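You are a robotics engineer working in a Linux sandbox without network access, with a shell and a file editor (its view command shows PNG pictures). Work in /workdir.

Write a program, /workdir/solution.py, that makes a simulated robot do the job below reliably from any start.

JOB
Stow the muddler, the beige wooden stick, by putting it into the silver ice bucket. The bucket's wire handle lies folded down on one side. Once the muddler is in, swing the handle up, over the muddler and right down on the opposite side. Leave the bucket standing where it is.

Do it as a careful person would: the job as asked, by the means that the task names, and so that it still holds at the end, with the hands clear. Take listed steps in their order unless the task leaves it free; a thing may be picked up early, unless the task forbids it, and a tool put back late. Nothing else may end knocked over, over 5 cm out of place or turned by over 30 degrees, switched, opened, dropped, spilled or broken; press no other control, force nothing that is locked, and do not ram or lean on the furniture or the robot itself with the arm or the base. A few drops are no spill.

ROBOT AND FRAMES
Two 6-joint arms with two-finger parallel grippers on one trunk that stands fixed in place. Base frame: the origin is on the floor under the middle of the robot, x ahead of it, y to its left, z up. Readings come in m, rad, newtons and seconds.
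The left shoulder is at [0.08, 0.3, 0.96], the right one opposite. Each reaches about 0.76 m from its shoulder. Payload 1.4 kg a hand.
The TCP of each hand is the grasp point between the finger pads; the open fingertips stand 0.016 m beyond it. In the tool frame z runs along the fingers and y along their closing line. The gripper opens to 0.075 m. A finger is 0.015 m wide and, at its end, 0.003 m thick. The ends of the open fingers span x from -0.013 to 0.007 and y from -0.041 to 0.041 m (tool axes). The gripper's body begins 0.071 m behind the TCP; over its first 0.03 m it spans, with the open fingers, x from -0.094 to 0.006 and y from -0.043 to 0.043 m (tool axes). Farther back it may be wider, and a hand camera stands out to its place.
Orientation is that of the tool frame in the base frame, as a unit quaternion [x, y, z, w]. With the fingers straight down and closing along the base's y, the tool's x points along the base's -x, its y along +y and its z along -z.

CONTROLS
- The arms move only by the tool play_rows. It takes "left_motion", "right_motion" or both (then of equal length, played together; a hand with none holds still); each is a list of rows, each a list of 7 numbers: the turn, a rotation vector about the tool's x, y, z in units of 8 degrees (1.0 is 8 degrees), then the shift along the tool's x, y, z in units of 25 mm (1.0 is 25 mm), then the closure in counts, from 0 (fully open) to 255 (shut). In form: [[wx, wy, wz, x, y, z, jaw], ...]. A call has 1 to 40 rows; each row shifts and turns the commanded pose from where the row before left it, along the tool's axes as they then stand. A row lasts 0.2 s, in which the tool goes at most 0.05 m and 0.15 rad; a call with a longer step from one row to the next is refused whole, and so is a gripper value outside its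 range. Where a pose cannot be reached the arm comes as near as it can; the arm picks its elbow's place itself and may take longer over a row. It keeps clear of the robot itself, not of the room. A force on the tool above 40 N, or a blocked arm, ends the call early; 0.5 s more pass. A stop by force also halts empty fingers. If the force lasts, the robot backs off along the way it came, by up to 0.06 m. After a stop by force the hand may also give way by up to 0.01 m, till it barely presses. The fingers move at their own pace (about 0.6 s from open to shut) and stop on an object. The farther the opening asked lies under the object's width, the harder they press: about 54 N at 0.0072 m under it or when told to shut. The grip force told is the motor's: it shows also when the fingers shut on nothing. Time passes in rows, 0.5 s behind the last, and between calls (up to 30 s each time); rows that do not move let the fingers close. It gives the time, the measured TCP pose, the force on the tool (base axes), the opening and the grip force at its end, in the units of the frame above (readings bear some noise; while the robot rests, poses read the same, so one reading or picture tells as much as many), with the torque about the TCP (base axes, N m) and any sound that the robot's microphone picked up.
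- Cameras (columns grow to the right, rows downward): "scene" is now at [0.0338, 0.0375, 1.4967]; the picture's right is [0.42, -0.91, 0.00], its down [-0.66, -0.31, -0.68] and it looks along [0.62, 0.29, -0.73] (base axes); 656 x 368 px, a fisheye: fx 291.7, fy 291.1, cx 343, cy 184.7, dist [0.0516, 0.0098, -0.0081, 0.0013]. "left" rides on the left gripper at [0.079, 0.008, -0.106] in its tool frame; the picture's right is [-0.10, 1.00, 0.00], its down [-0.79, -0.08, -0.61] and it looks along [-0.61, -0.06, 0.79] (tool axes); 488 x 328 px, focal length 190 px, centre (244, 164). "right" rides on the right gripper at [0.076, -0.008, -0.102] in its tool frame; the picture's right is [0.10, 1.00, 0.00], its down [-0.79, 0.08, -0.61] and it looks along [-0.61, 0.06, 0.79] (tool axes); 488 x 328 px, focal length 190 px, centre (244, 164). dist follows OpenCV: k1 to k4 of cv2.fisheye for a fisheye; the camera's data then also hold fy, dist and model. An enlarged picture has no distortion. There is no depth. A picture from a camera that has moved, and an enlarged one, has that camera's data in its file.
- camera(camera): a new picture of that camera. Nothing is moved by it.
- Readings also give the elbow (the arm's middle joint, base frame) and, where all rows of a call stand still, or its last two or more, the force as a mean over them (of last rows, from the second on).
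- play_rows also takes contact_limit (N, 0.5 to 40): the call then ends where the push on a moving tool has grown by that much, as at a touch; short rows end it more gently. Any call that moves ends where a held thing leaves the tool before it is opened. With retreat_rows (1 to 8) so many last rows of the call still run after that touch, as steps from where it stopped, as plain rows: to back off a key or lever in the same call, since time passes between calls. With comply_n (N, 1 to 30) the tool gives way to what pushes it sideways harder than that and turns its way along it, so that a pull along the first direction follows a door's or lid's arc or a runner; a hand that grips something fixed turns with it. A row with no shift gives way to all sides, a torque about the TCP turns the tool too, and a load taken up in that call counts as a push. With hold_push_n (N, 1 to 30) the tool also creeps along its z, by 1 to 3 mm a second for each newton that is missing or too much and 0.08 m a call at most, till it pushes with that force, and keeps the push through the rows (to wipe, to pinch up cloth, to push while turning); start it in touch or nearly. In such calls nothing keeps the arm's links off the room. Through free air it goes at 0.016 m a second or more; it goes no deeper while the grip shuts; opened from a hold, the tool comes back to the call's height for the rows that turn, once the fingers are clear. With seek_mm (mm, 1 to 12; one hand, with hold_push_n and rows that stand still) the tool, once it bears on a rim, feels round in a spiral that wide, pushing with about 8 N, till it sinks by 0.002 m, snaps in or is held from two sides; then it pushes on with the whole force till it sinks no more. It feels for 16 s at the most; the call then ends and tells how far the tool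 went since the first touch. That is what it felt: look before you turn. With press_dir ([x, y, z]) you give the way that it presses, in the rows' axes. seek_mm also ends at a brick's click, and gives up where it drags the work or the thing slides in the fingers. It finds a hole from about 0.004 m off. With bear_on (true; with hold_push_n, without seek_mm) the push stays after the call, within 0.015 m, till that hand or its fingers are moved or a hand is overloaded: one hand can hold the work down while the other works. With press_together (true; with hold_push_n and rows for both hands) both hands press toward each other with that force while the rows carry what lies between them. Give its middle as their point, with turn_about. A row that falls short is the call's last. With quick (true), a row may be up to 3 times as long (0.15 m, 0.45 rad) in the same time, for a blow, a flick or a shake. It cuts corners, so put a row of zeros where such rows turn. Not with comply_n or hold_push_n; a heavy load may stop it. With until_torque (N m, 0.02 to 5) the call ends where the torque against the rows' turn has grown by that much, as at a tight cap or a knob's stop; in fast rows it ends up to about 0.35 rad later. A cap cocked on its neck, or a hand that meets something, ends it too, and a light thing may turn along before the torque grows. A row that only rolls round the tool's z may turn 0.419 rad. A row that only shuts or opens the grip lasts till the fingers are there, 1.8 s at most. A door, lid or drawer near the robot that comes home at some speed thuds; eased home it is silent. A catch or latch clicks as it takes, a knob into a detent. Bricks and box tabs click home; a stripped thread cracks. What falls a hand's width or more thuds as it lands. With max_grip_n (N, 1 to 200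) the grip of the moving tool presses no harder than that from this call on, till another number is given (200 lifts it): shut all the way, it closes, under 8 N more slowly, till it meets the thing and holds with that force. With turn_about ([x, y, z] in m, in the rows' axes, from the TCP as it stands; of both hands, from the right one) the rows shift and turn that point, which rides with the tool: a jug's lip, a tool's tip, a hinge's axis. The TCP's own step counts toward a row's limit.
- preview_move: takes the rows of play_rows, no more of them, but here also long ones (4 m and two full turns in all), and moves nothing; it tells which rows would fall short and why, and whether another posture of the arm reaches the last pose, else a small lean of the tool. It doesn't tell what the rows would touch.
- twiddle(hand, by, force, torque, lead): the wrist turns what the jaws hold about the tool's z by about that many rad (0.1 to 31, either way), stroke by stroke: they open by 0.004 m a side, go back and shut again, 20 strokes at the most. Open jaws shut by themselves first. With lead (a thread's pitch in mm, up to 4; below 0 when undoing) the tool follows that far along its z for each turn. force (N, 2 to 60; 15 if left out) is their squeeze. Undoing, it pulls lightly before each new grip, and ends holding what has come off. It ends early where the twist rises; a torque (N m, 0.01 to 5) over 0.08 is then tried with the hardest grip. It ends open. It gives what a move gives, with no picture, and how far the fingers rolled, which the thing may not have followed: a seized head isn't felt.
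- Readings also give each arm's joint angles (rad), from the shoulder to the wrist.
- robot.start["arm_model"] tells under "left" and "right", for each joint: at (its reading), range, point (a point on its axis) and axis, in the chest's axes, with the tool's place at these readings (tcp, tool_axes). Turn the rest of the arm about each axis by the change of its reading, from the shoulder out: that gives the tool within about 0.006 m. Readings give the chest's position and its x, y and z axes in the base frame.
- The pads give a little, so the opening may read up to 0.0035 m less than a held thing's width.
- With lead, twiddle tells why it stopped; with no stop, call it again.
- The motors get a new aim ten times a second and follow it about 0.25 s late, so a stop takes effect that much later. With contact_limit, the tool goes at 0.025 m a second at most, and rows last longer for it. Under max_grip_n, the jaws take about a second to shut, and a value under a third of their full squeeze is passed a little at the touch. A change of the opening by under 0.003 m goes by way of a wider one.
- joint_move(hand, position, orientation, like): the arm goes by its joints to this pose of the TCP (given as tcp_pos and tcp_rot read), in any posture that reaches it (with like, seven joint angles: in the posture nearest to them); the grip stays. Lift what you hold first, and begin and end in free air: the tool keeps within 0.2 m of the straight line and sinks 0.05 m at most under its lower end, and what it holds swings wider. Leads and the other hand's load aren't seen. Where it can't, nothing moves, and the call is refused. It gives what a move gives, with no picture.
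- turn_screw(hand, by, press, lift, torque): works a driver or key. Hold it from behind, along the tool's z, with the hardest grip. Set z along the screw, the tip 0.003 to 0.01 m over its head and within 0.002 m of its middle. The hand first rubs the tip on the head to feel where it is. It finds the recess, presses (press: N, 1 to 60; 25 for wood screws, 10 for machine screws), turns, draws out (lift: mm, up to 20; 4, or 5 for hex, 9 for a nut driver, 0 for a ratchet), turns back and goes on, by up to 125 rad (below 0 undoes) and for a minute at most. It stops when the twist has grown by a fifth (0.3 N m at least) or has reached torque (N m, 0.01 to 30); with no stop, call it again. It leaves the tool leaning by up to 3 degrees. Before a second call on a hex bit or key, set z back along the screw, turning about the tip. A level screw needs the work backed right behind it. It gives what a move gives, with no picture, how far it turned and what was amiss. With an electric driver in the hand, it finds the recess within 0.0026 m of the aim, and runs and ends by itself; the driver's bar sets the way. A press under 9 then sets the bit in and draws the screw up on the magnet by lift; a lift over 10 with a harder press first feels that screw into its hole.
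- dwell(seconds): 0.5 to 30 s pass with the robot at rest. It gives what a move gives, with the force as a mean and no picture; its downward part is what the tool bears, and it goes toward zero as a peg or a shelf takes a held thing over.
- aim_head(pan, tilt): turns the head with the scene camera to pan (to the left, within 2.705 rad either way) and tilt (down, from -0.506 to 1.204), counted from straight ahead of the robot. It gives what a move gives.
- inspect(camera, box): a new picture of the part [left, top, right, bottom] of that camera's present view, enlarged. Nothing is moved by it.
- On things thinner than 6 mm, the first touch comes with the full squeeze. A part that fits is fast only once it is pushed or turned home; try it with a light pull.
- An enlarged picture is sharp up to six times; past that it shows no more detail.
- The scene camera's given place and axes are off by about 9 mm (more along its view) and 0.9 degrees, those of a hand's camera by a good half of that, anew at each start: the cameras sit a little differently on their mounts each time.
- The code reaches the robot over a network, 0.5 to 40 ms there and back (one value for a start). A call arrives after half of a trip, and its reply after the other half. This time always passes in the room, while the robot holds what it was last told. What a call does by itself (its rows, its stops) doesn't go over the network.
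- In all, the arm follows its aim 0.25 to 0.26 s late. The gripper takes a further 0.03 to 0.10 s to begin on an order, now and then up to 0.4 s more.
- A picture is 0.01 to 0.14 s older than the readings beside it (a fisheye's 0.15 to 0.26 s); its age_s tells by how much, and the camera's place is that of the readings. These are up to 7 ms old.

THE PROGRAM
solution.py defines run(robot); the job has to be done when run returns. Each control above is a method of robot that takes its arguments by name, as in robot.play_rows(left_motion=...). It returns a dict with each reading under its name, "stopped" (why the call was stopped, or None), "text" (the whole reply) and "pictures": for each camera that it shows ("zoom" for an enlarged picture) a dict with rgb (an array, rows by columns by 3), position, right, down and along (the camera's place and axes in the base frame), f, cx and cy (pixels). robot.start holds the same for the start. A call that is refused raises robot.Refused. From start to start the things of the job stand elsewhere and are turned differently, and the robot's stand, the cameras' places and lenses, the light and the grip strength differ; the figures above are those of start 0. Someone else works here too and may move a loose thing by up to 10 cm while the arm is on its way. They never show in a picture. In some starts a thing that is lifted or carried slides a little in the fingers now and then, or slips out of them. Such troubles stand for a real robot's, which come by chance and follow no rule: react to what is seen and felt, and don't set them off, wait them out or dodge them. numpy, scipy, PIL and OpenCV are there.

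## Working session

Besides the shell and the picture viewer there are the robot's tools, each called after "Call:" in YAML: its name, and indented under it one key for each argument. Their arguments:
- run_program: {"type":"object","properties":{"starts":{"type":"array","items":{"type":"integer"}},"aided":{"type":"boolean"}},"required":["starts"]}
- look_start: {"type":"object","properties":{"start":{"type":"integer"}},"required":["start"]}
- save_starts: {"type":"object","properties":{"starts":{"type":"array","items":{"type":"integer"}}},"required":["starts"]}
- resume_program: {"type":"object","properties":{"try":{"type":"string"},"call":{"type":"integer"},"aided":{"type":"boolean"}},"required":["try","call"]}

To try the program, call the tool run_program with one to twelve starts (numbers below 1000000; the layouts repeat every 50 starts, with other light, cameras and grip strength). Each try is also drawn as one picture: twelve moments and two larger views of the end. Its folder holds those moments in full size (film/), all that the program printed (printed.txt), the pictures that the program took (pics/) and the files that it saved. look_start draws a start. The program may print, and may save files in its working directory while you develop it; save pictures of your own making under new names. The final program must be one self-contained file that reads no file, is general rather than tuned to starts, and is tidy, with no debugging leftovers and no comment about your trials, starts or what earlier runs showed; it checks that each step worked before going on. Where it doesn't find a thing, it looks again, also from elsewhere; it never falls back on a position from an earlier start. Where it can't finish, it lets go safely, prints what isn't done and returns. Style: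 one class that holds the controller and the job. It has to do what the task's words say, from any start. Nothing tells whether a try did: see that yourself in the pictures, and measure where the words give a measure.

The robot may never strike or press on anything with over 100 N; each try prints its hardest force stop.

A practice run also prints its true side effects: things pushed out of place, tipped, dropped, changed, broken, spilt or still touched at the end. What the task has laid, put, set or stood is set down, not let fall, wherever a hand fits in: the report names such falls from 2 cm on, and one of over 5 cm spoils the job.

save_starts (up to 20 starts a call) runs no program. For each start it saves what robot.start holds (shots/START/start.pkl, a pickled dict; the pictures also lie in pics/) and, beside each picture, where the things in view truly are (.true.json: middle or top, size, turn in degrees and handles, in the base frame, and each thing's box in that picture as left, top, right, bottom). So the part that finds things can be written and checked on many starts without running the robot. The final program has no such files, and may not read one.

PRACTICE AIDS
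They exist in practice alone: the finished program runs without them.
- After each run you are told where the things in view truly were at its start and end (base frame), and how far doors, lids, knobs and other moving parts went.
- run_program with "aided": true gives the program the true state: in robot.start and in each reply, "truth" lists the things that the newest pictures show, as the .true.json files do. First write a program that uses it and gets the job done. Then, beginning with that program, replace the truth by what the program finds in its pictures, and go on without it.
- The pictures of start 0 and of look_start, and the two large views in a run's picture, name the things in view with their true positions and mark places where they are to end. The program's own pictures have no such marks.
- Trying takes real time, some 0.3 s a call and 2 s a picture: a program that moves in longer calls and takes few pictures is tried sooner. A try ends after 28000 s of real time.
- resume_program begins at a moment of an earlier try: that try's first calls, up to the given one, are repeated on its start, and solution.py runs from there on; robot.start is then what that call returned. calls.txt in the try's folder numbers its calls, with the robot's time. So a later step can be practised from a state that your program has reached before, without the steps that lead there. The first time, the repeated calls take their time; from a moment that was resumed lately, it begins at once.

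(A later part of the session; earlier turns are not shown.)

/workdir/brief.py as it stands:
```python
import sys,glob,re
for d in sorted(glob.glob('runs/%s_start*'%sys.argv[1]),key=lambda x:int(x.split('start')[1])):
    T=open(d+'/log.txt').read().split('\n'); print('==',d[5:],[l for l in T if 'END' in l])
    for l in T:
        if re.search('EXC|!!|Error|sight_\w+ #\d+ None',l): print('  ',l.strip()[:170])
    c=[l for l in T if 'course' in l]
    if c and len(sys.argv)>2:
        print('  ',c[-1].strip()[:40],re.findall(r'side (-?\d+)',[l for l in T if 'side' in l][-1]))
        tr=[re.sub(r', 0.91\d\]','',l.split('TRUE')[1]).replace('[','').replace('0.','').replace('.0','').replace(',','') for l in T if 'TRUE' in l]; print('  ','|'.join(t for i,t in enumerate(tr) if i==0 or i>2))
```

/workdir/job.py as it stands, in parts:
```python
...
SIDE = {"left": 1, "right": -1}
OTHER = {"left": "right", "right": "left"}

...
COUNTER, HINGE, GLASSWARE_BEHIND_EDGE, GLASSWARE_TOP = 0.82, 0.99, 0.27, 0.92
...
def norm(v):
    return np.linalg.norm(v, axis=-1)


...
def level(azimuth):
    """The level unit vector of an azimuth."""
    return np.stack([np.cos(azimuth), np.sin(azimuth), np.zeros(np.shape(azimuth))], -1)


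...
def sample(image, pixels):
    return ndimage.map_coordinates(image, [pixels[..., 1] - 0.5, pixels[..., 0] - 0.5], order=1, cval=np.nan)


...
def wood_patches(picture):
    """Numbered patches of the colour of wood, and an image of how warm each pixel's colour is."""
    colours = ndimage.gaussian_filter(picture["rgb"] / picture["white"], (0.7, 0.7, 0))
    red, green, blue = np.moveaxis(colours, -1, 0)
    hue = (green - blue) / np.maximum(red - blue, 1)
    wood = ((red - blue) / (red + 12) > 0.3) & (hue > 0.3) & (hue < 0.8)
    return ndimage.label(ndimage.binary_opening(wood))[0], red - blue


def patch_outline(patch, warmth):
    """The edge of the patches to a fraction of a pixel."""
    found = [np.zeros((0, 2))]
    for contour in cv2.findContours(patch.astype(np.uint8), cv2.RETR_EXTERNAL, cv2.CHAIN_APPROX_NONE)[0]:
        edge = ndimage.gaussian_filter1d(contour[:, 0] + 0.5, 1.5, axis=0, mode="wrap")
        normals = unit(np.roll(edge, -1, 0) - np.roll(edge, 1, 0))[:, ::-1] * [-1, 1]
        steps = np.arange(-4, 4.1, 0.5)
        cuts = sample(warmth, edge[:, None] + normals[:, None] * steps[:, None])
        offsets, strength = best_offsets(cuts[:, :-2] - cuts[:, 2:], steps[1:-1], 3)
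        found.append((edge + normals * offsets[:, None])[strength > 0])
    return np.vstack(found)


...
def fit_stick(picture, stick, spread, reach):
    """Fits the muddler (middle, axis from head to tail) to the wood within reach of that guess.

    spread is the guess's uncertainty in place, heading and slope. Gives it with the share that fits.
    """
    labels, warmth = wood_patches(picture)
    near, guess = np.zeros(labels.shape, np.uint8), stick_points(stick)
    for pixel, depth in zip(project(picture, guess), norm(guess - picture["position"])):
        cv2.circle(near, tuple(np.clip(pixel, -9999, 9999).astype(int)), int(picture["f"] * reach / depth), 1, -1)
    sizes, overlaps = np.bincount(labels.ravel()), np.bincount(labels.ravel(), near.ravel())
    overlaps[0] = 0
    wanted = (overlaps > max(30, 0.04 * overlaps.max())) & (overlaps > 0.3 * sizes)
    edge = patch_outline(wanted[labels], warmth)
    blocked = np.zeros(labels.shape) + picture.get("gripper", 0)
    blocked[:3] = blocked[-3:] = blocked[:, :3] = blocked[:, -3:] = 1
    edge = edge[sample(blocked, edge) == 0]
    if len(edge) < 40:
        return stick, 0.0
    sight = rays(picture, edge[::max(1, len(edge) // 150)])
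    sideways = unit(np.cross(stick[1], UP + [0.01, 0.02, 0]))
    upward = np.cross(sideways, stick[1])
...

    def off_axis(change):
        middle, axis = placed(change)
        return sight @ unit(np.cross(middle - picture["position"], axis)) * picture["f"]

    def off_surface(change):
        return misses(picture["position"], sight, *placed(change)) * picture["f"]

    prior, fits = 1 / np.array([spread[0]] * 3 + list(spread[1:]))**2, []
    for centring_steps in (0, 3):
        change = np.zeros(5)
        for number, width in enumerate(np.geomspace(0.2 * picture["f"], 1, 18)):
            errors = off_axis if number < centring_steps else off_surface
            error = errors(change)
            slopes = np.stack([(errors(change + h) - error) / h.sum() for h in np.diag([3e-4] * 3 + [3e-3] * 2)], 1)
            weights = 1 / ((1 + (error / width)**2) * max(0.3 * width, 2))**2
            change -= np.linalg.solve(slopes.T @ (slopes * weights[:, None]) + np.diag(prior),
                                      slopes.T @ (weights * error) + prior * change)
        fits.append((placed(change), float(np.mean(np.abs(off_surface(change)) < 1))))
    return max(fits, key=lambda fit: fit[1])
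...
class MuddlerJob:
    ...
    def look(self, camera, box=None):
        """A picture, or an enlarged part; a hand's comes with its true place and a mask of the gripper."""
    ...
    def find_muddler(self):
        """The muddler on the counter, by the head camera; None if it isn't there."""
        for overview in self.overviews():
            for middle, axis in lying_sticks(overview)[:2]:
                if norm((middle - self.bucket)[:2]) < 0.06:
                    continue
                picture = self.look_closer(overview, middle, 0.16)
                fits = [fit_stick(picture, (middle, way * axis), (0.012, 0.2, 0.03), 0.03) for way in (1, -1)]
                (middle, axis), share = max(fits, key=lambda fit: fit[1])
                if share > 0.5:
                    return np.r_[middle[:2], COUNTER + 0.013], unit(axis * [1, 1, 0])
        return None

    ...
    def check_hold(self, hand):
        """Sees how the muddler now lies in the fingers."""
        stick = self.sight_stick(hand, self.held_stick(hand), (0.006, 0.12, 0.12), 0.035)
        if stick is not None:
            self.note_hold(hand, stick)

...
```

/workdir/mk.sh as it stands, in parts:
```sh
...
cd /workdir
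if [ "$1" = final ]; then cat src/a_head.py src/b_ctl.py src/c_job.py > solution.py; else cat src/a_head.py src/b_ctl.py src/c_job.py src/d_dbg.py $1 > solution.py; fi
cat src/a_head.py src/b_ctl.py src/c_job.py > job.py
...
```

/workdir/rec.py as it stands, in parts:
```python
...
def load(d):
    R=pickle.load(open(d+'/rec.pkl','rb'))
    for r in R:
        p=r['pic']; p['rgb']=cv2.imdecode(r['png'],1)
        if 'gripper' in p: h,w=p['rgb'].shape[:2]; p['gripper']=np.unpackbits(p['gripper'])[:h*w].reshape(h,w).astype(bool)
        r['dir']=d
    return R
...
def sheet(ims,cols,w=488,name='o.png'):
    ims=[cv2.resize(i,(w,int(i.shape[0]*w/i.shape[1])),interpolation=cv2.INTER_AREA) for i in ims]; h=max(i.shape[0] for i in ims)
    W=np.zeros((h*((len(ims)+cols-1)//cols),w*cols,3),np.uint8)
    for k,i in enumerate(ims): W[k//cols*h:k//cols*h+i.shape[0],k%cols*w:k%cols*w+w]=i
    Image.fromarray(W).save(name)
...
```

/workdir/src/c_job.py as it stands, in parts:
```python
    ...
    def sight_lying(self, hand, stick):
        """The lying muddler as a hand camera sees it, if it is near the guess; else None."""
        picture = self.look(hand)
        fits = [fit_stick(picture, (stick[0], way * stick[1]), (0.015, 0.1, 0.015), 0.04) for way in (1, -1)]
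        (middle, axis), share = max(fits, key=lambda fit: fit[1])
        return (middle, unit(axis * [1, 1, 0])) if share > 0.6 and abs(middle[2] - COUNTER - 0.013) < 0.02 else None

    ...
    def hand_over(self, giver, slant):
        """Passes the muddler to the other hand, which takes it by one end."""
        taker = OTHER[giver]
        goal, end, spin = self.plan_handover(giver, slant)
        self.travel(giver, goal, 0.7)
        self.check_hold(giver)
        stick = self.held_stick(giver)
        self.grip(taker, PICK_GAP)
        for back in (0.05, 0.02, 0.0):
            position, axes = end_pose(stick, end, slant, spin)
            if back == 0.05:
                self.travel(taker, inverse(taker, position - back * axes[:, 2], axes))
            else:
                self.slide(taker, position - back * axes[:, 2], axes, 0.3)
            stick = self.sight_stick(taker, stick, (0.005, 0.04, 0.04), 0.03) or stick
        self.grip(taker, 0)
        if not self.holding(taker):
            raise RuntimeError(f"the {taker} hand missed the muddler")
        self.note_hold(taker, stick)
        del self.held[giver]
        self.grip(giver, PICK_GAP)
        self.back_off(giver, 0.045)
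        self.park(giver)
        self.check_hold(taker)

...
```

```bash
cd /workdir; python3 -W ignore brief.py 032 1 | cut -c1-200
```

```text
== 032_start13 [' END t 405.4 calls 152']
   EXC fold_over RuntimeError('the handle is not between the fingers') 1172
   course 1.8 left 0.0 1 -68.0 [  40   40   ['160']
    615 057 -109 0 93| 615 057 -109 0 93| 615 057 -109 0 93| 615 057 -109 0 93| 615 057 -109 0 93| 615 057 -109 0 93| 615 057 -109 0 93| 615 057 -110 0 93| 615 057 -110 0 93| 617 057 -110 0 53.6| 618 
== 032_start20 [' END t 261.7 calls 106']
   course 1.5 left 0.0 1 -68.0 [  40   40   ['-172']
    602 144 -85 0 93| 602 144 -85 0 93| 602 144 -85 0 93| 605 145 -85 0 53.3| 606 144 -84 0 -71.8| 607 143 -84 0 -93
== 032_start22 [' END t 568.8 calls 236']
   - sight_lying #34 None ('true', ([0.609, -0.303, 0.834], -150.0, 0), [0.46, 0.46]) 0.2s
   EXC stow RuntimeError('the muddler could not be picked up') 948
   - sight_lying #44 None ('true', ([0.609, -0.303, 0.834], -150.0, 0), [0.55, 0.39]) 0.2s
   EXC stow RuntimeError('the muddler could not be picked up') 948
   - sight_lying #52 None ('true', ([0.609, -0.303, 0.834], -150.0, 0), [0.58, 0.53]) 0.2s
   EXC stow RuntimeError('the muddler could not be picked up') 948
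   - sight_lying #62 None ('true', ([0.609, -0.303, 0.834], -150.0, 0), [0.51, 0.37]) 0.2s
   EXC stow RuntimeError('the muddler could not be picked up') 948
   !! 80 play_rows stopped in row 17 (right hand): the held thing left the tool; the commanded pose is now the measured one []
   EXC stow RuntimeError('a move of the right arm failed: the muddler slipped out of the fingers') 621
   !! 97 play_rows stopped in row 12 (right hand): the held thing left the tool; the commanded pose is now the measured one []
   EXC stow RuntimeError('a move of the right arm failed: the muddler slipped out of the fingers') 621
   - sight_bucket #136 None ('B [ 0.6021 -0.0143] true ([0.606, -0.015, 0.915], -176.0, 0, 93.0) side -176 bias (array([-0.1,  0. ,  0.4,  0.6,  0.4, -1. ]), np.float64(-1.0
   - sight_bucket #146 None ('B [ 0.6019 -0.0146] true ([0.606, -0.015, 0.915], -176.0, 0, 93.0) side -176 bias (array([ 0. ,  0.2,  0.4,  0.6,  0.4, -1. ]), np.float64(-1.7
   EXC fold_over RuntimeError('the handle is not between the fingers') 1172
   course 1.8 right 0.0 -1 -68.0 [  40   40 ['-176']
    606 -015 -86 0 93| 606 -015 -86 0 93| 606 -015 -86 0 93| 606 -015 -86 0 93| 606 -015 -86 0 93| 606 -015 -86 0 93| 606 -015 -86 0 93| 606 -015 -86 0 93| 606 -015 -86 0 93| 609 -015 -86 0 53.7| 609 
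== 032_start23 [' END t 264.1 calls 110']
   course 1.9 left 0.0 1 -68.0 [  40   40   ['164']
    616 048 -108 0 93| 616 048 -108 0 93| 616 048 -108 0 93| 616 048 -109 0 51| 617 048 -108 0 -77| 617 048 -108 0 -93
== 032_start24 [' END t 374.6 calls 176']
   - sight_lying #31 None ('true', ([0.622, -0.088, 0.834], -113.0, 0), [0.57, 0.5]) 0.2s
   EXC stow RuntimeError('the muddler could not be picked up') 948
   - sight_lying #44 None ('true', ([0.622, -0.088, 0.834], -113.0, 0), [0.34, 0.2]) 0.2s
   EXC stow RuntimeError('the muddler could not be picked up') 948
   - sight_lying #57 None ('true', ([0.622, -0.088, 0.834], -113.0, 0), [0.59, 0.31]) 0.2s
   EXC stow RuntimeError('the muddler could not be picked up') 948
   - sight_lying #66 None ('true', ([0.622, -0.088, 0.834], -113.0, 0), [0.57, 0.37]) 0.2s
   EXC stow RuntimeError('the muddler could not be picked up') 948
   - sight_lying #82 None ('true', ([0.622, -0.088, 0.834], -113.0, 0), [0.58, 0.24]) 0.2s
   EXC stow RuntimeError('the muddler could not be picked up') 948
   - sight_lying #91 None ('true', ([0.622, -0.088, 0.834], -113.0, 0), [0.56, 0.45]) 0.2s
   EXC stow RuntimeError('the muddler could not be picked up') 948
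   course 2.1 left 15.0 -1 -68.0 [  40   40 ['103']
    568 146 -167 0 93| 568 146 -167 0 93| 568 146 -167 0 93| 569 144 -167 0 54.8| 569 142 -166 0 -67.8| 569 141 -166 0 -93
== 032_start26 [' END t 1209.8 calls 327']
   - sight_lying #31 None ('true', ([0.739, -0.227, 0.834], -177.0, 0), [0.33, 0.41]) 0.3s
   EXC stow RuntimeError('the muddler could not be picked up') 948
   - sight_bucket #67 None ('B [0.6531 0.0255] true ([0.635, 0.019, 0.915], 123.0, 0, 93.0) side 122 bias (array([ 0.4, -0.4, -0.1, -2.8,  1.2,  1.1]), np.float64(1.4))', [0
   - sight_bucket #74 None ('B [0.6536 0.0249] true ([0.635, 0.019, 0.915], 123.0, 0, 93.0) side 122 bias (array([ 0.3, -0.1, -0.1, -2.9,  0.9,  1.2]), np.float64(2.8))', [0
   - sight_bucket #81 None ('B [0.6539 0.0249] true ([0.635, 0.019, 0.915], 123.0, 0, 93.0) side 122 bias (array([ 0.3, -0.1, -0.1, -3. ,  1. ,  1.2]), np.float64(2.9))', [0
   - sight_bucket #88 None ('B [0.6541 0.0248] true ([0.635, 0.019, 0.915], 123.0, 0, 93.0) side 122 bias (array([ 0.2, -0.1, -0.1, -3. ,  1. ,  1.2]), np.float64(3.0))', [0
   EXC stow RuntimeError('the bucket or the muddler will not keep its place') 1055
   - sight_bucket #96 None ('B [0.6542 0.0248] true ([0.635, 0.019, 0.915], 123.0, 0, 93.0) side 122 bias (array([ 0.2, -0.1, -0.1, -3.1,  1.1,  1.2]), np.float64(3.1))', [0
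   - sight_bucket #103 None ('B [0.6536 0.0251] true ([0.635, 0.019, 0.915], 123.0, 0, 93.0) side 122 bias (array([ 0.2, -0.1, -0. , -3.1,  1.1,  1.2]), np.float64(3.1))', [
   - sight_bucket #110 None ('B [0.6539 0.025 ] true ([0.635, 0.019, 0.915], 123.0, 0, 93.0) side 122 bias (array([ 0.2, -0.1,  0. , -3.1,  1.2,  1.2]), np.float64(3.2))', [
   - sight_bucket #117 None ('B [0.6539 0.0248] true ([0.635, 0.019, 0.915], 123.0, 0, 93.0) side 122 bias (array([ 0.2, -0.1,  0. , -3.2,  1.2,  1.2]), np.float64(3.2))', [
   EXC stow RuntimeError('the bucket or the muddler will not keep its place') 1055
   - sight_bucket #125 None ('B [0.654  0.0248] true ([0.635, 0.019, 0.915], 123.0, 0, 93.0) side 122 bias (array([ 0.2, -0. ,  0. , -3.2,  1.2,  1.2]), np.float64(3.3))', [
   - sight_bucket #132 None ('B [0.6542 0.0248] true ([0.635, 0.019, 0.915], 123.0, 0, 93.0) side 122 bias (array([ 0.2, -0. ,  0. , -3.2,  1.3,  1.1]), np.float64(3.3))', [
   - sight_bucket #139 None ('B [0.6541 0.0248] true ([0.635, 0.019, 0.915], 123.0, 0, 93.0) side 122 bias (array([ 0.2, -0. ,  0. , -3.2,  1.3,  1.1]), np.float64(3.3))', [
   - sight_bucket #145 None ('B [0.6542 0.0248] true ([0.635, 0.019, 0.915], 123.0, 0, 93.0) side 122 bias (array([ 0.1, -0. ,  0. , -3.3,  1.3,  1.1]), np.float64(3.3))', [
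   EXC stow RuntimeError('the bucket or the muddler will not keep its place') 1055
   - sight_bucket #153 None ('B [0.6541 0.0248] true ([0.635, 0.019, 0.915], 123.0, 0, 93.0) side 122 bias (array([ 0.2, -0. ,  0. , -3.3,  1.3,  1.1]), np.float64(3.4))', [
   - sight_bucket #160 None ('B [0.6541 0.0247] true ([0.635, 0.019, 0.915], 123.0, 0, 93.0) side 122 bias (array([ 0.2, -0. ,  0. , -3.3,  1.3,  1.1]), np.float64(3.4))', [
   - sight_bucket #167 None ('B [0.6541 0.0247] true ([0.635, 0.019, 0.915], 123.0, 0, 93.0) side 122 bias (array([ 0.1,  0. ,  0. , -3.3,  1.4,  1.1]), np.float64(3.4))', [
   - sight_bucket #174 None ('B [0.6541 0.0247] true ([0.635, 0.019, 0.915], 123.0, 0, 93.0) side 122 bias (array([ 0.1,  0. ,  0. , -3.3,  1.4,  1. ]), np.float64(3.4))', [
   EXC stow RuntimeError('the bucket or the muddler will not keep its place') 1055
   - sight_bucket #182 None ('B [0.6542 0.0247] true ([0.635, 0.019, 0.915], 123.0, 0, 93.0) side 122 bias (array([ 0.1,  0. ,  0. , -3.4,  1.4,  1.1]), np.float64(3.4))', [
   - sight_bucket #189 None ('B [0.6543 0.0247] true ([0.635, 0.019, 0.915], 123.0, 0, 93.0) side 122 bias (array([ 0.1,  0. ,  0.1, -3.4,  1.4,  1. ]), np.float64(3.4))', [
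   - sight_bucket #196 None ('B [0.6543 0.0246] true ([0.635, 0.019, 0.915], 123.0, 0, 93.0) side 122 bias (array([ 0.1,  0. ,  0. , -3.4,  1.4,  1. ]), np.float64(3.4))', [
   - sight_bucket #203 None ('B [0.6544 0.0246] true ([0.635, 0.019, 0.915], 123.0, 0, 93.0) side 122 bias (array([ 0.1,  0. ,  0.1, -3.4,  1.4,  1.1]), np.float64(3.4))', [
   EXC stow RuntimeError('the bucket or the muddler will not keep its place') 1055
   - sight_bucket #211 None ('B [0.6542 0.0246] true ([0.635, 0.019, 0.915], 123.0, 0, 93.0) side 122 bias (array([ 0.1,  0. ,  0.1, -3.4,  1.4,  1.1]), np.float64(3.4))', [
   - sight_bucket #218 None ('B [0.6544 0.0246] true ([0.635, 0.019, 0.915], 123.0, 0, 93.0) side 122 bias (array([ 0.1,  0. ,  0.1, -3.4,  1.5,  1. ]), np.float64(3.5))', [
   - sight_bucket #224 None ('B [0.6544 0.0247] true ([0.635, 0.019, 0.915], 123.0, 0, 93.0) side 122 bias (array([ 0.1,  0.1,  0.1, -3.4,  1.5,  1.1]), np.float64(3.5))', [
   - sight_bucket #231 None ('B [0.6544 0.0247] true ([0.635, 0.019, 0.915], 123.0, 0, 93.0) side 122 bias (array([ 0.1,  0.1,  0.1, -3.4,  1.5,  1.1]), np.float64(3.5))', [
   EXC stow RuntimeError('the bucket or the muddler will not keep its place') 1055
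   - sight_bucket #239 None ('B [0.6545 0.0246] true ([0.635, 0.019, 0.915], 123.0, 0, 93.0) side 122 bias (array([ 0.1,  0. ,  0.1, -3.4,  1.5,  1.1]), np.float64(3.5))', [
   - sight_bucket #246 None ('B [0.6544 0.0246] true ([0.635, 0.019, 0.915], 123.0, 0, 93.0) side 122 bias (array([ 0.1,  0.1,  0.1, -3.4,  1.5,  1.1]), np.float64(3.5))', [
   - sight_bucket #253 None ('B [0.6545 0.0247] true ([0.635, 0.019, 0.915], 123.0, 0, 93.0) side 122 bias (array([ 0.1,  0.1,  0.1, -3.4,  1.5,  1.1]), np.float64(3.5))', [
   - sight_bucket #260 None ('B [0.6544 0.0246] true ([0.635, 0.019, 0.915], 123.0, 0, 93.0) side 122 bias (array([ 0.1,  0.1,  0.1, -3.4,  1.5,  1.1]), np.float64(3.5))', [
   EXC stow RuntimeError('the bucket or the muddler will not keep its place') 1055
   - sight_bucket #268 None ('B [0.6545 0.0247] true ([0.635, 0.019, 0.915], 123.0, 0, 93.0) side 122 bias (array([ 0.1,  0.1,  0.1, -3.4,  1.5,  1.1]), np.float64(3.5))', [
   - sight_bucket #275 None ('B [0.6544 0.0247] true ([0.635, 0.019, 0.915], 123.0, 0, 93.0) side 122 bias (array([ 0.1,  0.1,  0.1, -3.4,  1.5,  1.1]), np.float64(3.5))', [
   - sight_bucket #282 None ('B [0.6544 0.0247] true ([0.635, 0.019, 0.915], 123.0, 0, 93.0) side 122 bias (array([ 0.1,  0.1,  0.1, -3.5,  1.5,  1.1]), np.float64(3.5))', [
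   - sight_bucket #289 None ('B [0.6544 0.0247] true ([0.635, 0.019, 0.915], 123.0, 0, 93.0) side 122 bias (array([ 0.1,  0.1,  0.1, -3.5,  1.5,  1.1]), np.float64(3.5))', [
   EXC stow RuntimeError('the bucket or the muddler will not keep its place') 1055
   - sight_bucket #297 None ('B [0.6541 0.0244] true ([0.635, 0.019, 0.915], 123.0, 0, 93.0) side 122 bias (array([ 0.1,  0.1,  0.1, -3.5,  1.4,  1.2]), np.float64(3.6))', [
   - sight_bucket #304 None ('B [0.6544 0.0242] true ([0.635, 0.019, 0.915], 123.0, 0, 93.0) side 122 bias (array([ 0.1,  0.1,  0.1, -3.5,  1.4,  1.2]), np.float64(3.6))', [
   - sight_bucket #311 None ('B [0.6547 0.0242] true ([0.635, 0.019, 0.915], 123.0, 0, 93.0) side 122 bias (array([ 0.1,  0.1,  0.1, -3.5,  1.4,  1.2]), np.float64(3.6))', [
   - sight_bucket #317 None ('B [0.6548 0.0241] true ([0.635, 0.019, 0.915], 123.0, 0, 93.0) side 122 bias (array([ 0.1,  0.1,  0.1, -3.5,  1.4,  1.2]), np.float64(3.6))', [
   EXC stow RuntimeError('the bucket or the muddler will not keep its place') 1055
== 032_start29 [' END t 255.8 calls 105']
   course 3.9 right -30.0 1 -68.0 [ 40  40  ['-81']
    593 101 11 0 93| 593 101 11 0 93| 593 101 11 0 93| 593 105 10 0 53.8| 593 105 10 0 -69.3| 593 105 10 0 -93
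== 032_start31 [' END t 279.2 calls 111']
   - sight_bucket #88 None ('B [0.6542 0.0999] true ([0.652, 0.087, 0.915], -28.0, 0, 93.0) side -26 bias (array([ 0.8, -0.5,  0.5, -2.6,  1.3, -1.5]), np.float64(-2.8))', [
   course 13.9 right -60.0 1 -68.0 [ 20  20 ['-26']
    652 087 62 0 93| 652 087 62 0 93| 652 087 62 0 93| 65 088 60 0 58.8| 649 087 62 0 -67.1| 649 087 63 0 -93
```

```bash
cd /workdir && grep "sight_bucket #\(67\|74\) " runs/032_start26/log.txt | grep -o "\[[0-9., ]*\]) [0-9.]*s"; grep "sight_bucket #\(136\|146\) " runs/032_start22/log.txt | grep -o "\[[0-9., ]*\]) [0-9.]*s"; python3 -W ignore rec.py 032_start26:67 032_start22:136,34,44,52,62 032_start24:31,44,57,66,82 032_start26:31
```

```text
[0.06, 0.04, 0.25]) 0.7s
[0.18, 0.16, 0.12]) 0.7s
[0.44, 0.42, 0.42]) 1.3s
[]) 0.0s
```

View /workdir/o.png

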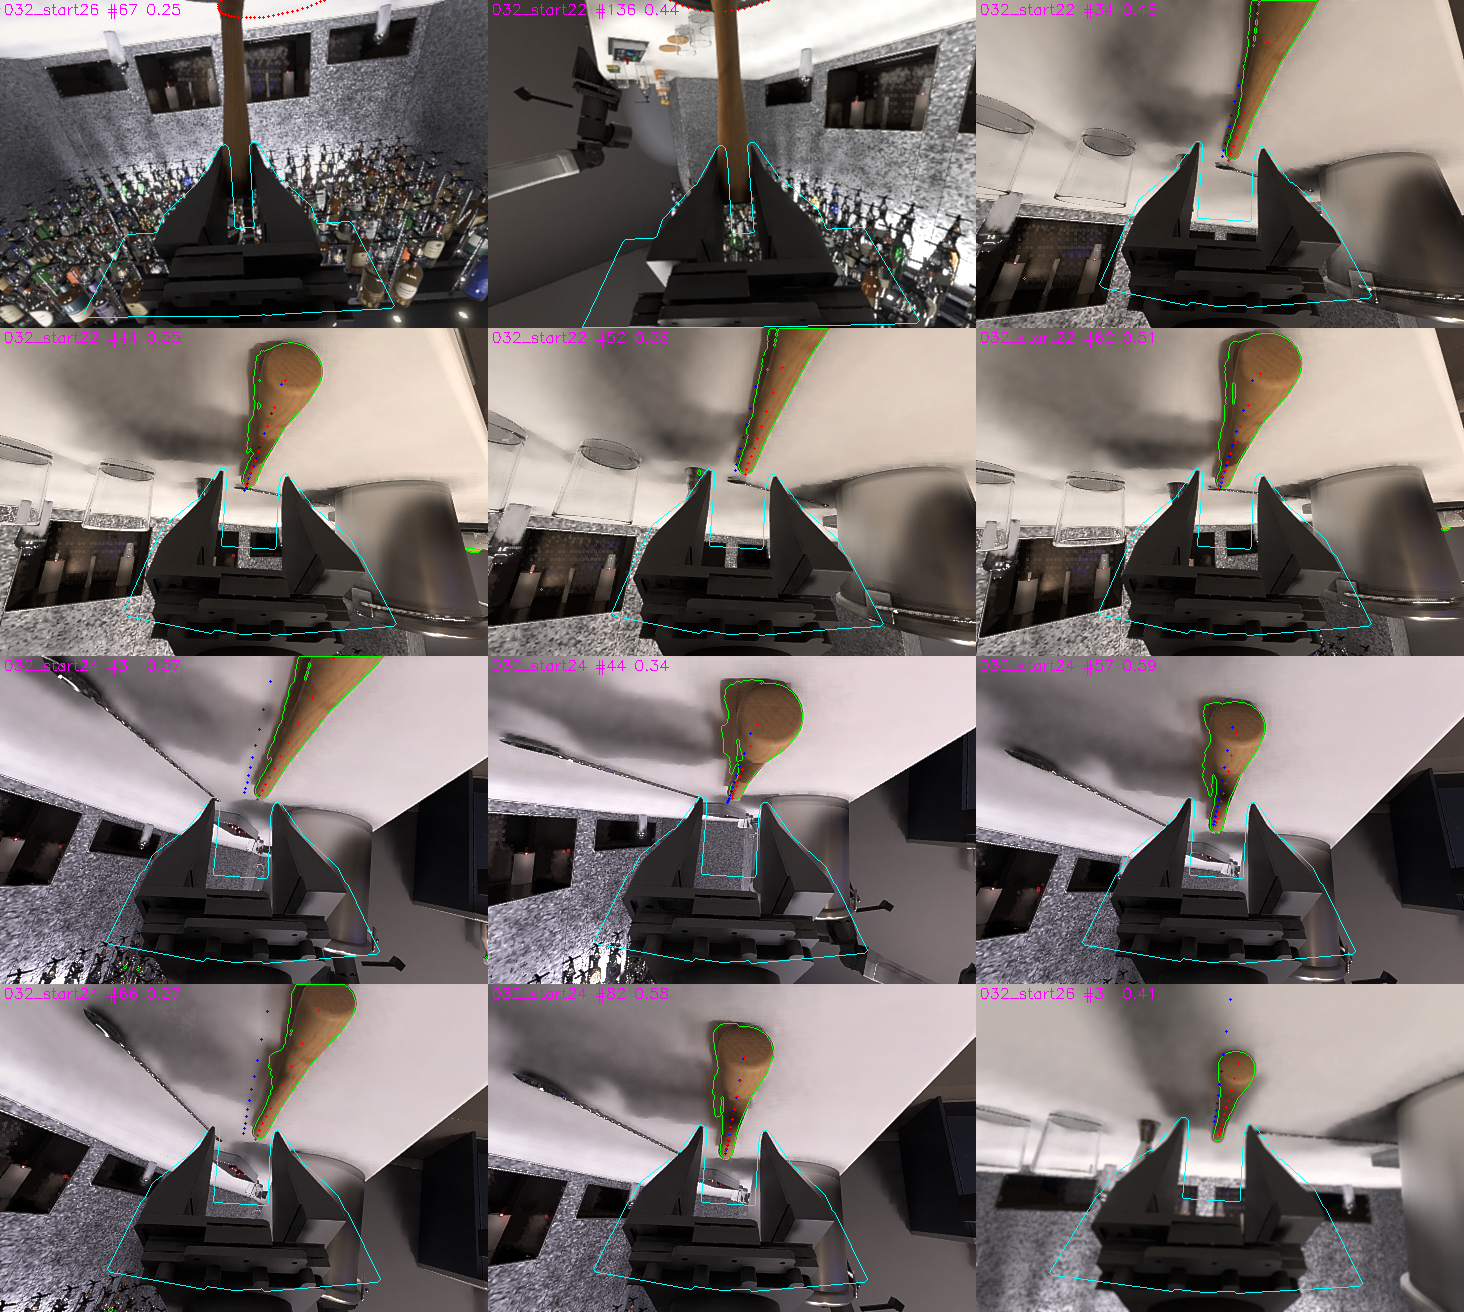

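```bash
cd /workdir && cat > t.py <<'EOF'
from rec import *
ims=[]
for d,ns in (('032_start22',(34,44,62)),('032_start24',(44,57,66))):
    R=load('runs/'+d)
    for n in ns:
        p=[r for r in R if r['n']==n][0]['pic']
        c=ndimage.gaussian_filter(p['rgb']/p['white'],(0.7,0.7,0)); r,g,b=np.moveaxis(c,-1,0)
        sat=(r-b)/(r+12); hue=(g-b)/np.maximum(r-b,1)
        box=np.s_[0:180,190:370]
        S=cv2.applyColorMap(np.clip(sat/0.7*255,0,255).astype(np.uint8),cv2.COLORMAP_TURBO)[...,::-1]
        ims.append(np.vstack([p['rgb'][box],S[box]])); print(d,n,p['white'],'sat',np.percentile(sat[sat>0.3],[25,50,75,90]).round(2))
sheet(ims,6,260)
EOF
python3 -W ignore t.py
```

```text
032_start22 34 [1.0588 0.9966 0.9437] sat [0.43 0.46 0.48 0.49]
032_start22 44 [1.0588 0.9966 0.9437] sat [0.42 0.46 0.48 0.49]
032_start22 62 [1.0588 0.9966 0.9437] sat [0.4  0.46 0.48 0.49]
032_start24 44 [1.0233 0.9688 1.007 ] sat [0.39 0.43 0.45 0.46]
032_start24 57 [1.0233 0.9688 1.007 ] sat [0.39 0.44 0.46 0.47]
032_start24 66 [1.0233 0.9688 1.007 ] sat [0.41 0.44 0.46 0.47]
```

View /workdir/o.png

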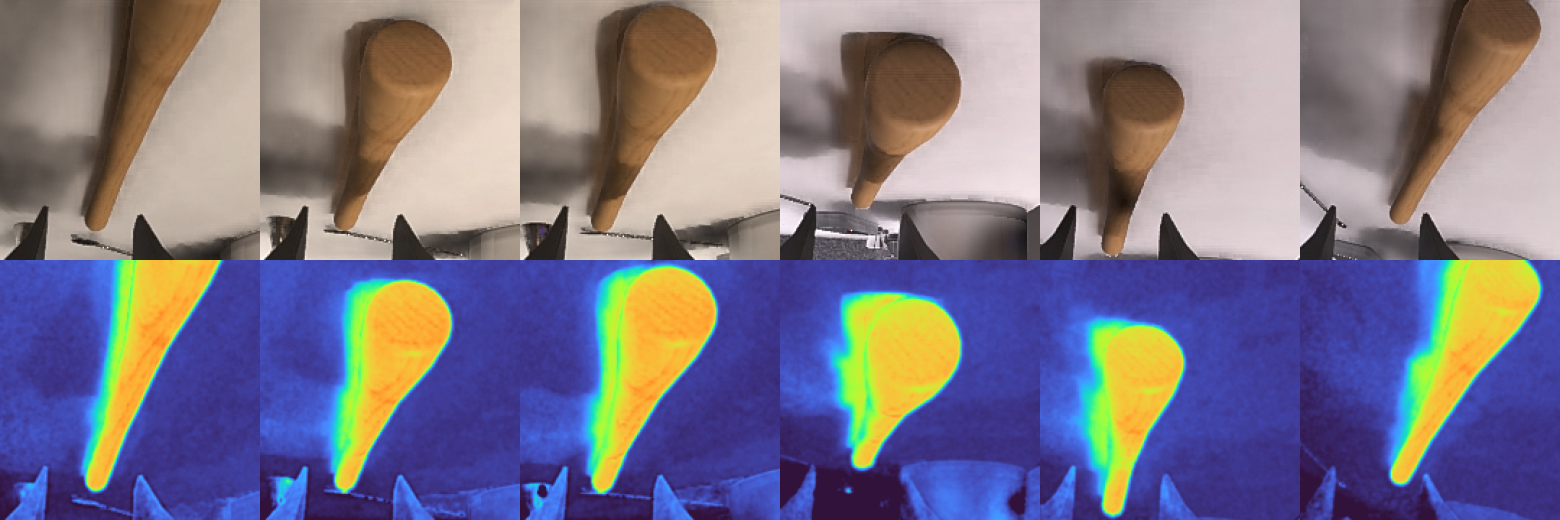

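```bash
cd /workdir && cat > t.py <<'EOF'
from rec import *
import job
from multiprocessing import Pool
K=[0]
def wp(picture):
    colours = ndimage.gaussian_filter(picture["rgb"] / picture["white"], (0.7, 0.7, 0))
    red, green, blue = np.moveaxis(colours, -1, 0)
    hue = (green - blue) / np.maximum(red - blue, 1)
    sat=(red - blue) / (red + 12)
    wood = (sat > 0.3) & (hue > 0.3) & (hue < 0.8)
    if K[0] and wood.any(): wood&=sat>K[0]*np.percentile(sat[wood],75)
    return ndimage.label(ndimage.binary_opening(wood))[0], red - blue
job.wood_patches=wp
def f(d):
    R=load(d); out=[]
    ns=sorted({r['n'] for r in R if r['kind']=='stick' and r['args'][1]==(0.015,0.1,0.015)})
    for n in ns:
        rs=[r for r in R if r['n']==n]; row=[]
        for k in (0,0.78,0.85,0.9):
            K[0]=k; row.append(max([job.fit_stick(r['pic'],*r['args']) for r in rs],key=lambda x:x[1]))
        out.append((d[5:],n,row,rs[0]['args'][0],rs[0]['truth']['muddler']))
    return out
if __name__=='__main__':
    with Pool(2) as P: A=sum(P.map(f,sorted(glob.glob('runs/03[012]_start*'))),[])
    pickle.dump(A,open('fits.pkl','wb'))
    S=np.array([[x[1] for x in a[2]] for a in A]); print(len(A),S.mean(0),(S<0.6).sum(0),(S.max(1)<0.6).sum(),(S[:,[0,2]].max(1)<0.6).sum())
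    for a in A:
        if a[2][0][1]<0.75:
            b=max(a[2],key=lambda x:x[1])
            print(a[0],a[1],[round(x[1],2) for x in a[2]],[int(1000*norm(x[0][0]-b[0][0])) for x in a[2]],'from guess',int(1000*norm(b[0][0]-a[3][0])),'z %.0f'%(1000*(b[0][0][2]-0.833)))
EOF
time python3 -W ignore t.py
```

```text
115 [0.846  0.8245 0.7844 0.7055] [13 10 10 25] 4 5
030_start15 32 [0.48, 0.43, 0.42, 0.37] [0, 2, 3, 6] from guess 69 z -5
030_start25 33 [0.68, 0.67, 0.69, 0.69] [1, 9, 1, 0] from guess 33 z 7
031_start16 44 [0.69, 0.65, 0.51, 0.6] [0, 0, 1, 2] from guess 11 z -3
031_start16 52 [0.73, 0.67, 0.59, 0.64] [0, 0, 1, 2] from guess 10 z -3
031_start16 61 [0.69, 0.76, 0.71, 0.59] [27, 0, 0, 17] from guess 30 z -9
031_start16 70 [0.74, 0.73, 0.74, 0.5] [0, 4, 8, 6] from guess 0 z -4
031_start17 32 [0.0, 0.0, 0.0, 0.0] [0, 0, 0, 0] from guess 0 z 0
032_start22 34 [0.46, 0.73, 0.61, 0.67] [38, 0, 7, 15] from guess 24 z -12
032_start22 42 [0.65, 0.72, 0.62, 0.62] [33, 0, 0, 16] from guess 22 z -10
032_start22 44 [0.55, 0.76, 0.7, 0.49] [13, 0, 0, 7] from guess 25 z -6
032_start22 52 [0.58, 0.8, 0.66, 0.64] [14, 0, 7, 11] from guess 27 z -13
032_start22 60 [0.61, 0.61, 0.66, 0.64] [28, 3, 0, 13] from guess 24 z -11
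032_start22 62 [0.51, 0.51, 0.52, 0.43] [19, 2, 0, 4] from guess 20 z -6
032_start24 31 [0.57, 0.42, 0.37, 0.65] [31, 13, 7, 0] from guess 38 z -20
032_start24 42 [0.61, 0.46, 0.64, 0.59] [38, 13, 0, 2] from guess 46 z -12
032_start24 44 [0.34, 0.48, 0.39, 0.37] [16, 0, 4, 5] from guess 22 z -4
032_start24 52 [0.62, 0.49, 0.64, 0.67] [35, 14, 6, 0] from guess 38 z -25
032_start24 55 [0.65, 0.73, 0.69, 0.65] [1, 0, 0, 1] from guess 16 z -9
032_start24 57 [0.59, 0.68, 0.68, 0.63] [2, 0, 0, 1] from guess 3 z -7
032_start24 66 [0.57, 0.68, 0.67, 0.6] [21, 0, 0, 14] from guess 27 z -8
032_start24 74 [0.72, 0.49, 0.49, 0.47] [0, 28, 27, 52] from guess 29 z 15
032_start24 82 [0.58, 0.68, 0.74, 0.65] [3, 0, 0, 1] from guess 3 z -9
032_start24 91 [0.56, 0.71, 0.63, 0.6] [30, 0, 1, 14] from guess 37 z -20
032_start24 99 [0.67, 0.81, 0.79, 0.74] [6, 0, 3, 6] from guess 25 z -11
032_start24 104 [0.7, 0.79, 0.78, 0.61] [1, 0, 1, 0] from guess 2 z -9
032_start24 106 [0.63, 0.61, 0.62, 0.6] [0, 0, 0, 0] from guess 1 z -9
032_start26 31 [0.41, 0.44, 0.8, 0.45] [21, 17, 0, 36] from guess 79 z -3
real	0m49.969s
user	1m34.965s
sys	0m1.219s
```

```bash
cd /workdir && python3 - <<'EOF'
def sub(f, a, b):
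    s = open(f).read(); assert s.count(a) == 1, (f, a, s.count(a)); open(f, 'w').write(s.replace(a, b))
A, B, C = 'src/a_head.py', 'src/b_ctl.py', 'src/c_job.py'
sub(A, '''    """Numbered patches of the colour of wood, and an image of how warm each pixel's colour is."""''',
 '''    """Numbered patches of the colour of wood, with images of how warm and how pure each pixel's colour is."""''')
sub(A, '''    hue = (green - blue) / np.maximum(red - blue, 1)
    wood = ((red - blue) / (red + 12) > 0.3) & (hue > 0.3) & (hue < 0.8)
    return ndimage.label(ndimage.binary_opening(wood))[0], red - blue
''', '''    hue, purity = (green - blue) / np.maximum(red - blue, 1), (red - blue) / (red + 12)
    wood = (purity > 0.3) & (hue > 0.3) & (hue < 0.8)
    return ndimage.label(ndimage.binary_opening(wood))[0], red - blue, purity
''')
sub(A, '''def patch_outline(patch, warmth):
    """The edge of the patches to a fraction of a pixel."""
    found = [np.zeros((0, 2))]
''', '''def patch_outline(patch, warmth, purity):
    """The patches' edge to a fraction of a pixel, but not where it fades into the wood's tinted shadow."""
    found, sharpness = [np.zeros((1, 2))], [[0.0]]
''')
sub(A, '''        found.append((edge + normals * offsets[:, None])[strength > 0])
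    return np.vstack(found)
''', '''        found.append(edge + normals * offsets[:, None])
        fall = sample(purity, found[-1] - 2 * normals) - sample(purity, found[-1] + 2 * normals)
        sharpness.append(np.nan_to_num(fall) * (strength > 0))
    sharpness = np.concatenate(sharpness)
    return np.vstack(found)[sharpness > max(SHARP[0] * np.percentile(sharpness, 80), 0)]
''')
sub(A, '''    labels, warmth = wood_patches(picture)
''', '''    labels, *colours = wood_patches(picture)
''')
sub(A, 'patch_outline(wanted[labels], warmth)', 'patch_outline(wanted[labels], *colours)')
sub(A, '''    prior, fits = 1 / np.array([spread[0]] * 3 + list(spread[1:]))**2, []
''', '''    prior, fits = 1 / np.array([spread[0], *spread])**2, []
''')
sub(A, "spread is the guess's uncertainty in place, heading and slope.", "spread is the guess's uncertainty in place, height, heading and slope.")
sub(A, 'OTHER = {', 'SHARP = [0.6]\nOTHER = {')
sub(B, '(0.012, 0.2, 0.03)', '(0.012, 0.012, 0.2, 0.03)')
sub(B, '(0.006, 0.12, 0.12)', '(0.006, 0.006, 0.12, 0.12)')
sub(C, '(0.015, 0.1, 0.015)', '(0.015, 0.004, 0.1, 0.015)')
sub(C, '(0.005, 0.04, 0.04)', '(0.005, 0.005, 0.04, 0.04)')
EOF
./mk.sh; cat > t.py <<'EOF'
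from rec import *
import job
from multiprocessing import Pool
V=[(0,0.015),(0.5,0.015),(0.7,0.015),(0.5,0.004),(0.7,0.004),(0.7,0.002)]
def f(d):
    R=load(d); out=[]
    ns=sorted({r['n'] for r in R if r['kind']=='stick' and r['args'][1]==(0.015,0.1,0.015)})
    for n in ns:
        rs=[r for r in R if r['n']==n]; row=[]
        for k,z in V:
            job.SHARP[0]=k; row.append(max([job.fit_stick(r['pic'],(np.r_[r['args'][0][0][:2],0.832],r['args'][0][1]),(0.015,z,0.1,0.015),0.04) for r in rs],key=lambda x:x[1]))
        out.append((d[5:],n,row,rs[0]['args'][0],rs[0]['truth']['muddler']))
    return out
if __name__=='__main__':
    with Pool(2) as P: A=sum(P.map(f,sorted(glob.glob('runs/03[012]_start*'))),[])
    pickle.dump(A,open('fits.pkl','wb'))
    S=np.array([[x[1] for x in a[2]] for a in A]); print(len(A),S.mean(0),(S<0.6).sum(0))
    Z=np.array([[x[0][0][2]-0.833 for x in a[2]] for a in A]); print('z',1000*Z.mean(0),1000*Z.std(0))
    for a in A:
        if min(x[1] for x in a[2])<0.7:
            t=np.array(a[4]['centre'])
            print(a[0],a[1],[round(x[1],2) for x in a[2]],'err',[int(1000*norm(x[0][0]-t)) for x in a[2]],'z',[int(1000*(x[0][0][2]-0.833)) for x in a[2]])
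EOF
time python3 -W ignore t.py
```

```text
115 [0.8492 0.9405 0.9545 0.9455 0.9511 0.9389] [13  3  3  2  4  4]
z [-2.4853 -3.5001 -4.3813 -3.6647 -3.7463 -2.627 ] [5.8162 5.0964 3.9115 3.2166 2.5284 1.7179]
030_start15 32 [0.47, 0.38, 0.62, 0.94, 0.53, 0.53] err [9, 67, 7, 9, 56, 50] z [-4, 12, -4, -5, 2, 0]
030_start15 40 [0.97, 1.0, 0.51, 1.0, 0.49, 0.5] err [12, 12, 16, 11, 19, 23] z [-6, -6, -9, -6, -4, -2]
030_start25 33 [0.67, 0.67, 1.0, 0.7, 0.99, 0.99] err [40, 40, 8, 33, 8, 9] z [7, 7, 0, 3, 0, 0]
031_start17 32 [0.0, 0.0, 0.0, 0.0, 0.0, 0.0] err [71, 71, 71, 71, 71, 71] z [-1, -1, -1, -1, -1, -1]
032_start22 34 [0.46, 1.0, 1.0, 1.0, 1.0, 0.99] err [18, 10, 10, 8, 8, 7] z [16, -7, -7, -5, -5, -3]
032_start22 42 [0.65, 1.0, 1.0, 1.0, 1.0, 1.0] err [21, 10, 10, 8, 8, 7] z [12, -8, -8, -6, -6, -3]
032_start22 44 [0.55, 1.0, 1.0, 1.0, 1.0, 1.0] err [10, 7, 7, 6, 6, 6] z [3, -4, -4, -4, -4, -3]
032_start22 52 [0.59, 1.0, 1.0, 1.0, 1.0, 0.99] err [22, 10, 10, 7, 7, 7] z [-6, -7, -7, -5, -5, -3]
032_start22 60 [0.63, 0.9, 1.0, 0.94, 1.0, 1.0] err [14, 25, 8, 7, 7, 6] z [9, 16, -6, -5, -5, -3]
032_start22 62 [0.53, 1.0, 1.0, 1.0, 1.0, 0.97] err [11, 7, 7, 7, 7, 6] z [5, -4, -4, -4, -4, -3]
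032_start24 31 [0.56, 0.88, 0.99, 0.94, 0.97, 0.94] err [15, 26, 16, 15, 15, 16] z [9, 16, -8, -6, -6, -3]
032_start24 42 [0.63, 0.99, 1.0, 0.98, 0.99, 0.96] err [26, 15, 15, 15, 15, 16] z [10, -6, -6, -4, -4, -2]
032_start24 44 [0.33, 0.84, 0.88, 0.84, 0.88, 0.85] err [23, 17, 17, 17, 17, 17] z [4, -4, -4, -4, -4, -3]
032_start24 52 [0.62, 0.94, 0.98, 0.92, 0.96, 0.93] err [10, 15, 15, 13, 13, 13] z [7, -9, -9, -6, -6, -3]
032_start24 55 [0.66, 0.94, 0.96, 0.94, 0.96, 0.93] err [15, 15, 15, 15, 15, 15] z [-7, -6, -6, -5, -5, -2]
032_start24 57 [0.59, 0.93, 0.95, 0.93, 0.94, 0.92] err [16, 17, 17, 16, 16, 17] z [-5, -6, -6, -5, -5, -3]
032_start24 66 [0.59, 0.95, 0.97, 0.94, 0.96, 0.93] err [21, 17, 17, 16, 16, 16] z [10, -7, -7, -5, -5, -3]
032_start24 82 [0.57, 0.82, 0.92, 0.82, 0.9, 0.88] err [17, 17, 17, 17, 17, 18] z [-6, -6, -7, -5, -5, -3]
032_start24 91 [0.57, 0.99, 1.0, 0.97, 0.98, 0.94] err [12, 17, 17, 16, 16, 17] z [0, -9, -9, -6, -6, -3]
032_start24 99 [0.68, 0.92, 0.93, 0.91, 0.92, 0.91] err [14, 13, 13, 13, 12, 12] z [-7, -5, -5, -4, -4, -2]
032_start24 106 [0.63, 0.92, 0.93, 0.92, 0.92, 0.87] err [18, 18, 18, 18, 18, 18] z [-8, -7, -7, -7, -7, -5]
032_start26 31 [0.45, 0.45, 0.58, 0.45, 0.59, 0.53] err [7, 6, 11, 9, 13, 13] z [3, 3, 1, 1, 0, 0]
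real	1m13.427s
user	2m21.387s
sys	0m1.415s
```

```bash
cd /workdir && python3 - <<'EOF'
def sub(f, a, b):
    s = open(f).read(); assert s.count(a) == 1, (f, a, s.count(a)); open(f, 'w').write(s.replace(a, b))
A, B, C = 'src/a_head.py', 'src/b_ctl.py', 'src/c_job.py'
sub(A, '''    for centring_steps in (0, 3):
        change = np.zeros(5)
''', '''    for centring_steps, slid in ((0, 0), (3, 0), (2, -2.5), (2, 2.5)):
        change = np.r_[slid * spread[0] * stick[1], 0, 0]
''')
sub(A, 'SHARP = [0.6]\n', '')
sub(A, 'max(SHARP[0] * np.percentile(sharpness, 80), 0)', 'max(0.6 * np.percentile(sharpness, 80), 0)')
sub(C, 'if share > 0.6 and abs', 'if share > 0.7 and abs')
sub(C, '''fit_stick(picture, (stick[0], way * stick[1]), (0.015''', '''fit_stick(picture, (guess, way * stick[1]), (0.015''')
sub(C, '''        picture = self.look(hand)
        fits =''', '''        picture, guess = self.look(hand), np.r_[stick[0][:2], COUNTER + 0.012]
        fits =''')
EOF
./mk.sh; cat > t.py <<'EOF'
from rec import *
import job
from multiprocessing import Pool
def f(d):
    R=load(d); out=[]
    for n in sorted({r['n'] for r in R if r['kind']=='stick'}):
        rs=[r for r in R if r['n']==n]; a=rs[0]['args']; kind={0.015:'lying',0.012:'head',0.006:'hold',0.005:'take'}[a[1][0]]
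        old=max([r['out'] for r in rs],key=lambda x:x[1]); sp=(a[1][0],0.004 if kind=='lying' else a[1][0],*a[1][-2:])
        fits=[job.fit_stick(r['pic'],(np.r_[a[0][0][:2],0.832] if kind=='lying' else a[0][0],r['args'][0][1]),sp,a[2]) for r in rs]
        new=max(fits,key=lambda x:x[1]); out.append((d[5:],n,kind,old,new,rs[0]['truth']['muddler'],min(x[1] for x in fits)))
    return out
if __name__=='__main__':
    with Pool(2) as P: A=sum(P.map(f,sorted(glob.glob('runs/03[012]_start*')+glob.glob('runs/02[01]_start*'))),[])
    for kind in ('lying','head','hold','take'):
        B=[a for a in A if a[2]==kind]; o,n=np.array([[a[3][1],a[4][1]] for a in B]).T
        eo,en=np.array([[norm(a[k][0][0]-a[5]['centre']) for k in (3,4)] for a in B]).T*1000
        print(kind,len(B),'share',o.mean().round(3),n.mean().round(3),'low',(o<0.6).sum(),(n<0.7).sum(),'err',eo.mean().round(1),en.mean().round(1))
        for a,x,y in zip(B,eo,en):
            flip=kind in('lying','head') and a[4][0][1]@level(np.radians(a[5]['yaw']+180.))<0
            if a[4][1]<0.75 or y>x+4 or flip: print('   ',a[0],a[1],'%.2f %.2f (%.2f) err %.0f %.0f'%(a[3][1],a[4][1],a[6],x,y),'FLIP'*int(flip))
EOF
time python3 -W ignore t.py
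```

```text
lying 168 share 0.857 0.947 low 15 4 err 15.4 13.9
    020_start12 33 0.00 0.00 (0.00) err 83 83 
    021_start4 30 0.00 0.00 (0.00) err 91 91 
    030_start15 32 0.48 0.53 (0.39) err 9 9 FLIP
    031_start13 34 0.83 0.84 (0.83) err 26 25 FLIP
    031_start17 32 0.00 0.00 (0.00) err 72 72 
    032_start23 33 0.98 0.81 (0.75) err 12 31 FLIP
    032_start24 31 0.57 0.97 (0.71) err 11 16 
    032_start26 31 0.41 0.98 (0.55) err 8 24 
head 63 share 0.978 0.98 low 0 0 err 16.3 16.3
hold 198 share 0.894 0.964 low 3 2 err 15.2 14.6
    020_start9 65 0.23 0.46 (0.46) err 2 4 
    021_start14 64 0.80 0.68 (0.68) err 20 14 
    032_start26 80 0.88 0.99 (0.99) err 27 33 
    032_start26 95 0.87 0.98 (0.98) err 26 33 
    032_start26 116 0.85 0.95 (0.95) err 29 33 
    032_start26 131 0.87 1.00 (1.00) err 28 32 
    032_start26 188 0.85 0.96 (0.96) err 30 34 
    032_start26 202 0.87 0.98 (0.98) err 30 35 
    032_start26 223 0.86 0.99 (0.99) err 31 35 
    032_start26 303 0.83 0.95 (0.95) err 24 29 
take 93 share 0.866 0.907 low 0 0 err 10.9 11.0
real	1m24.271s
user	2m31.614s
sys	0m1.351s
```

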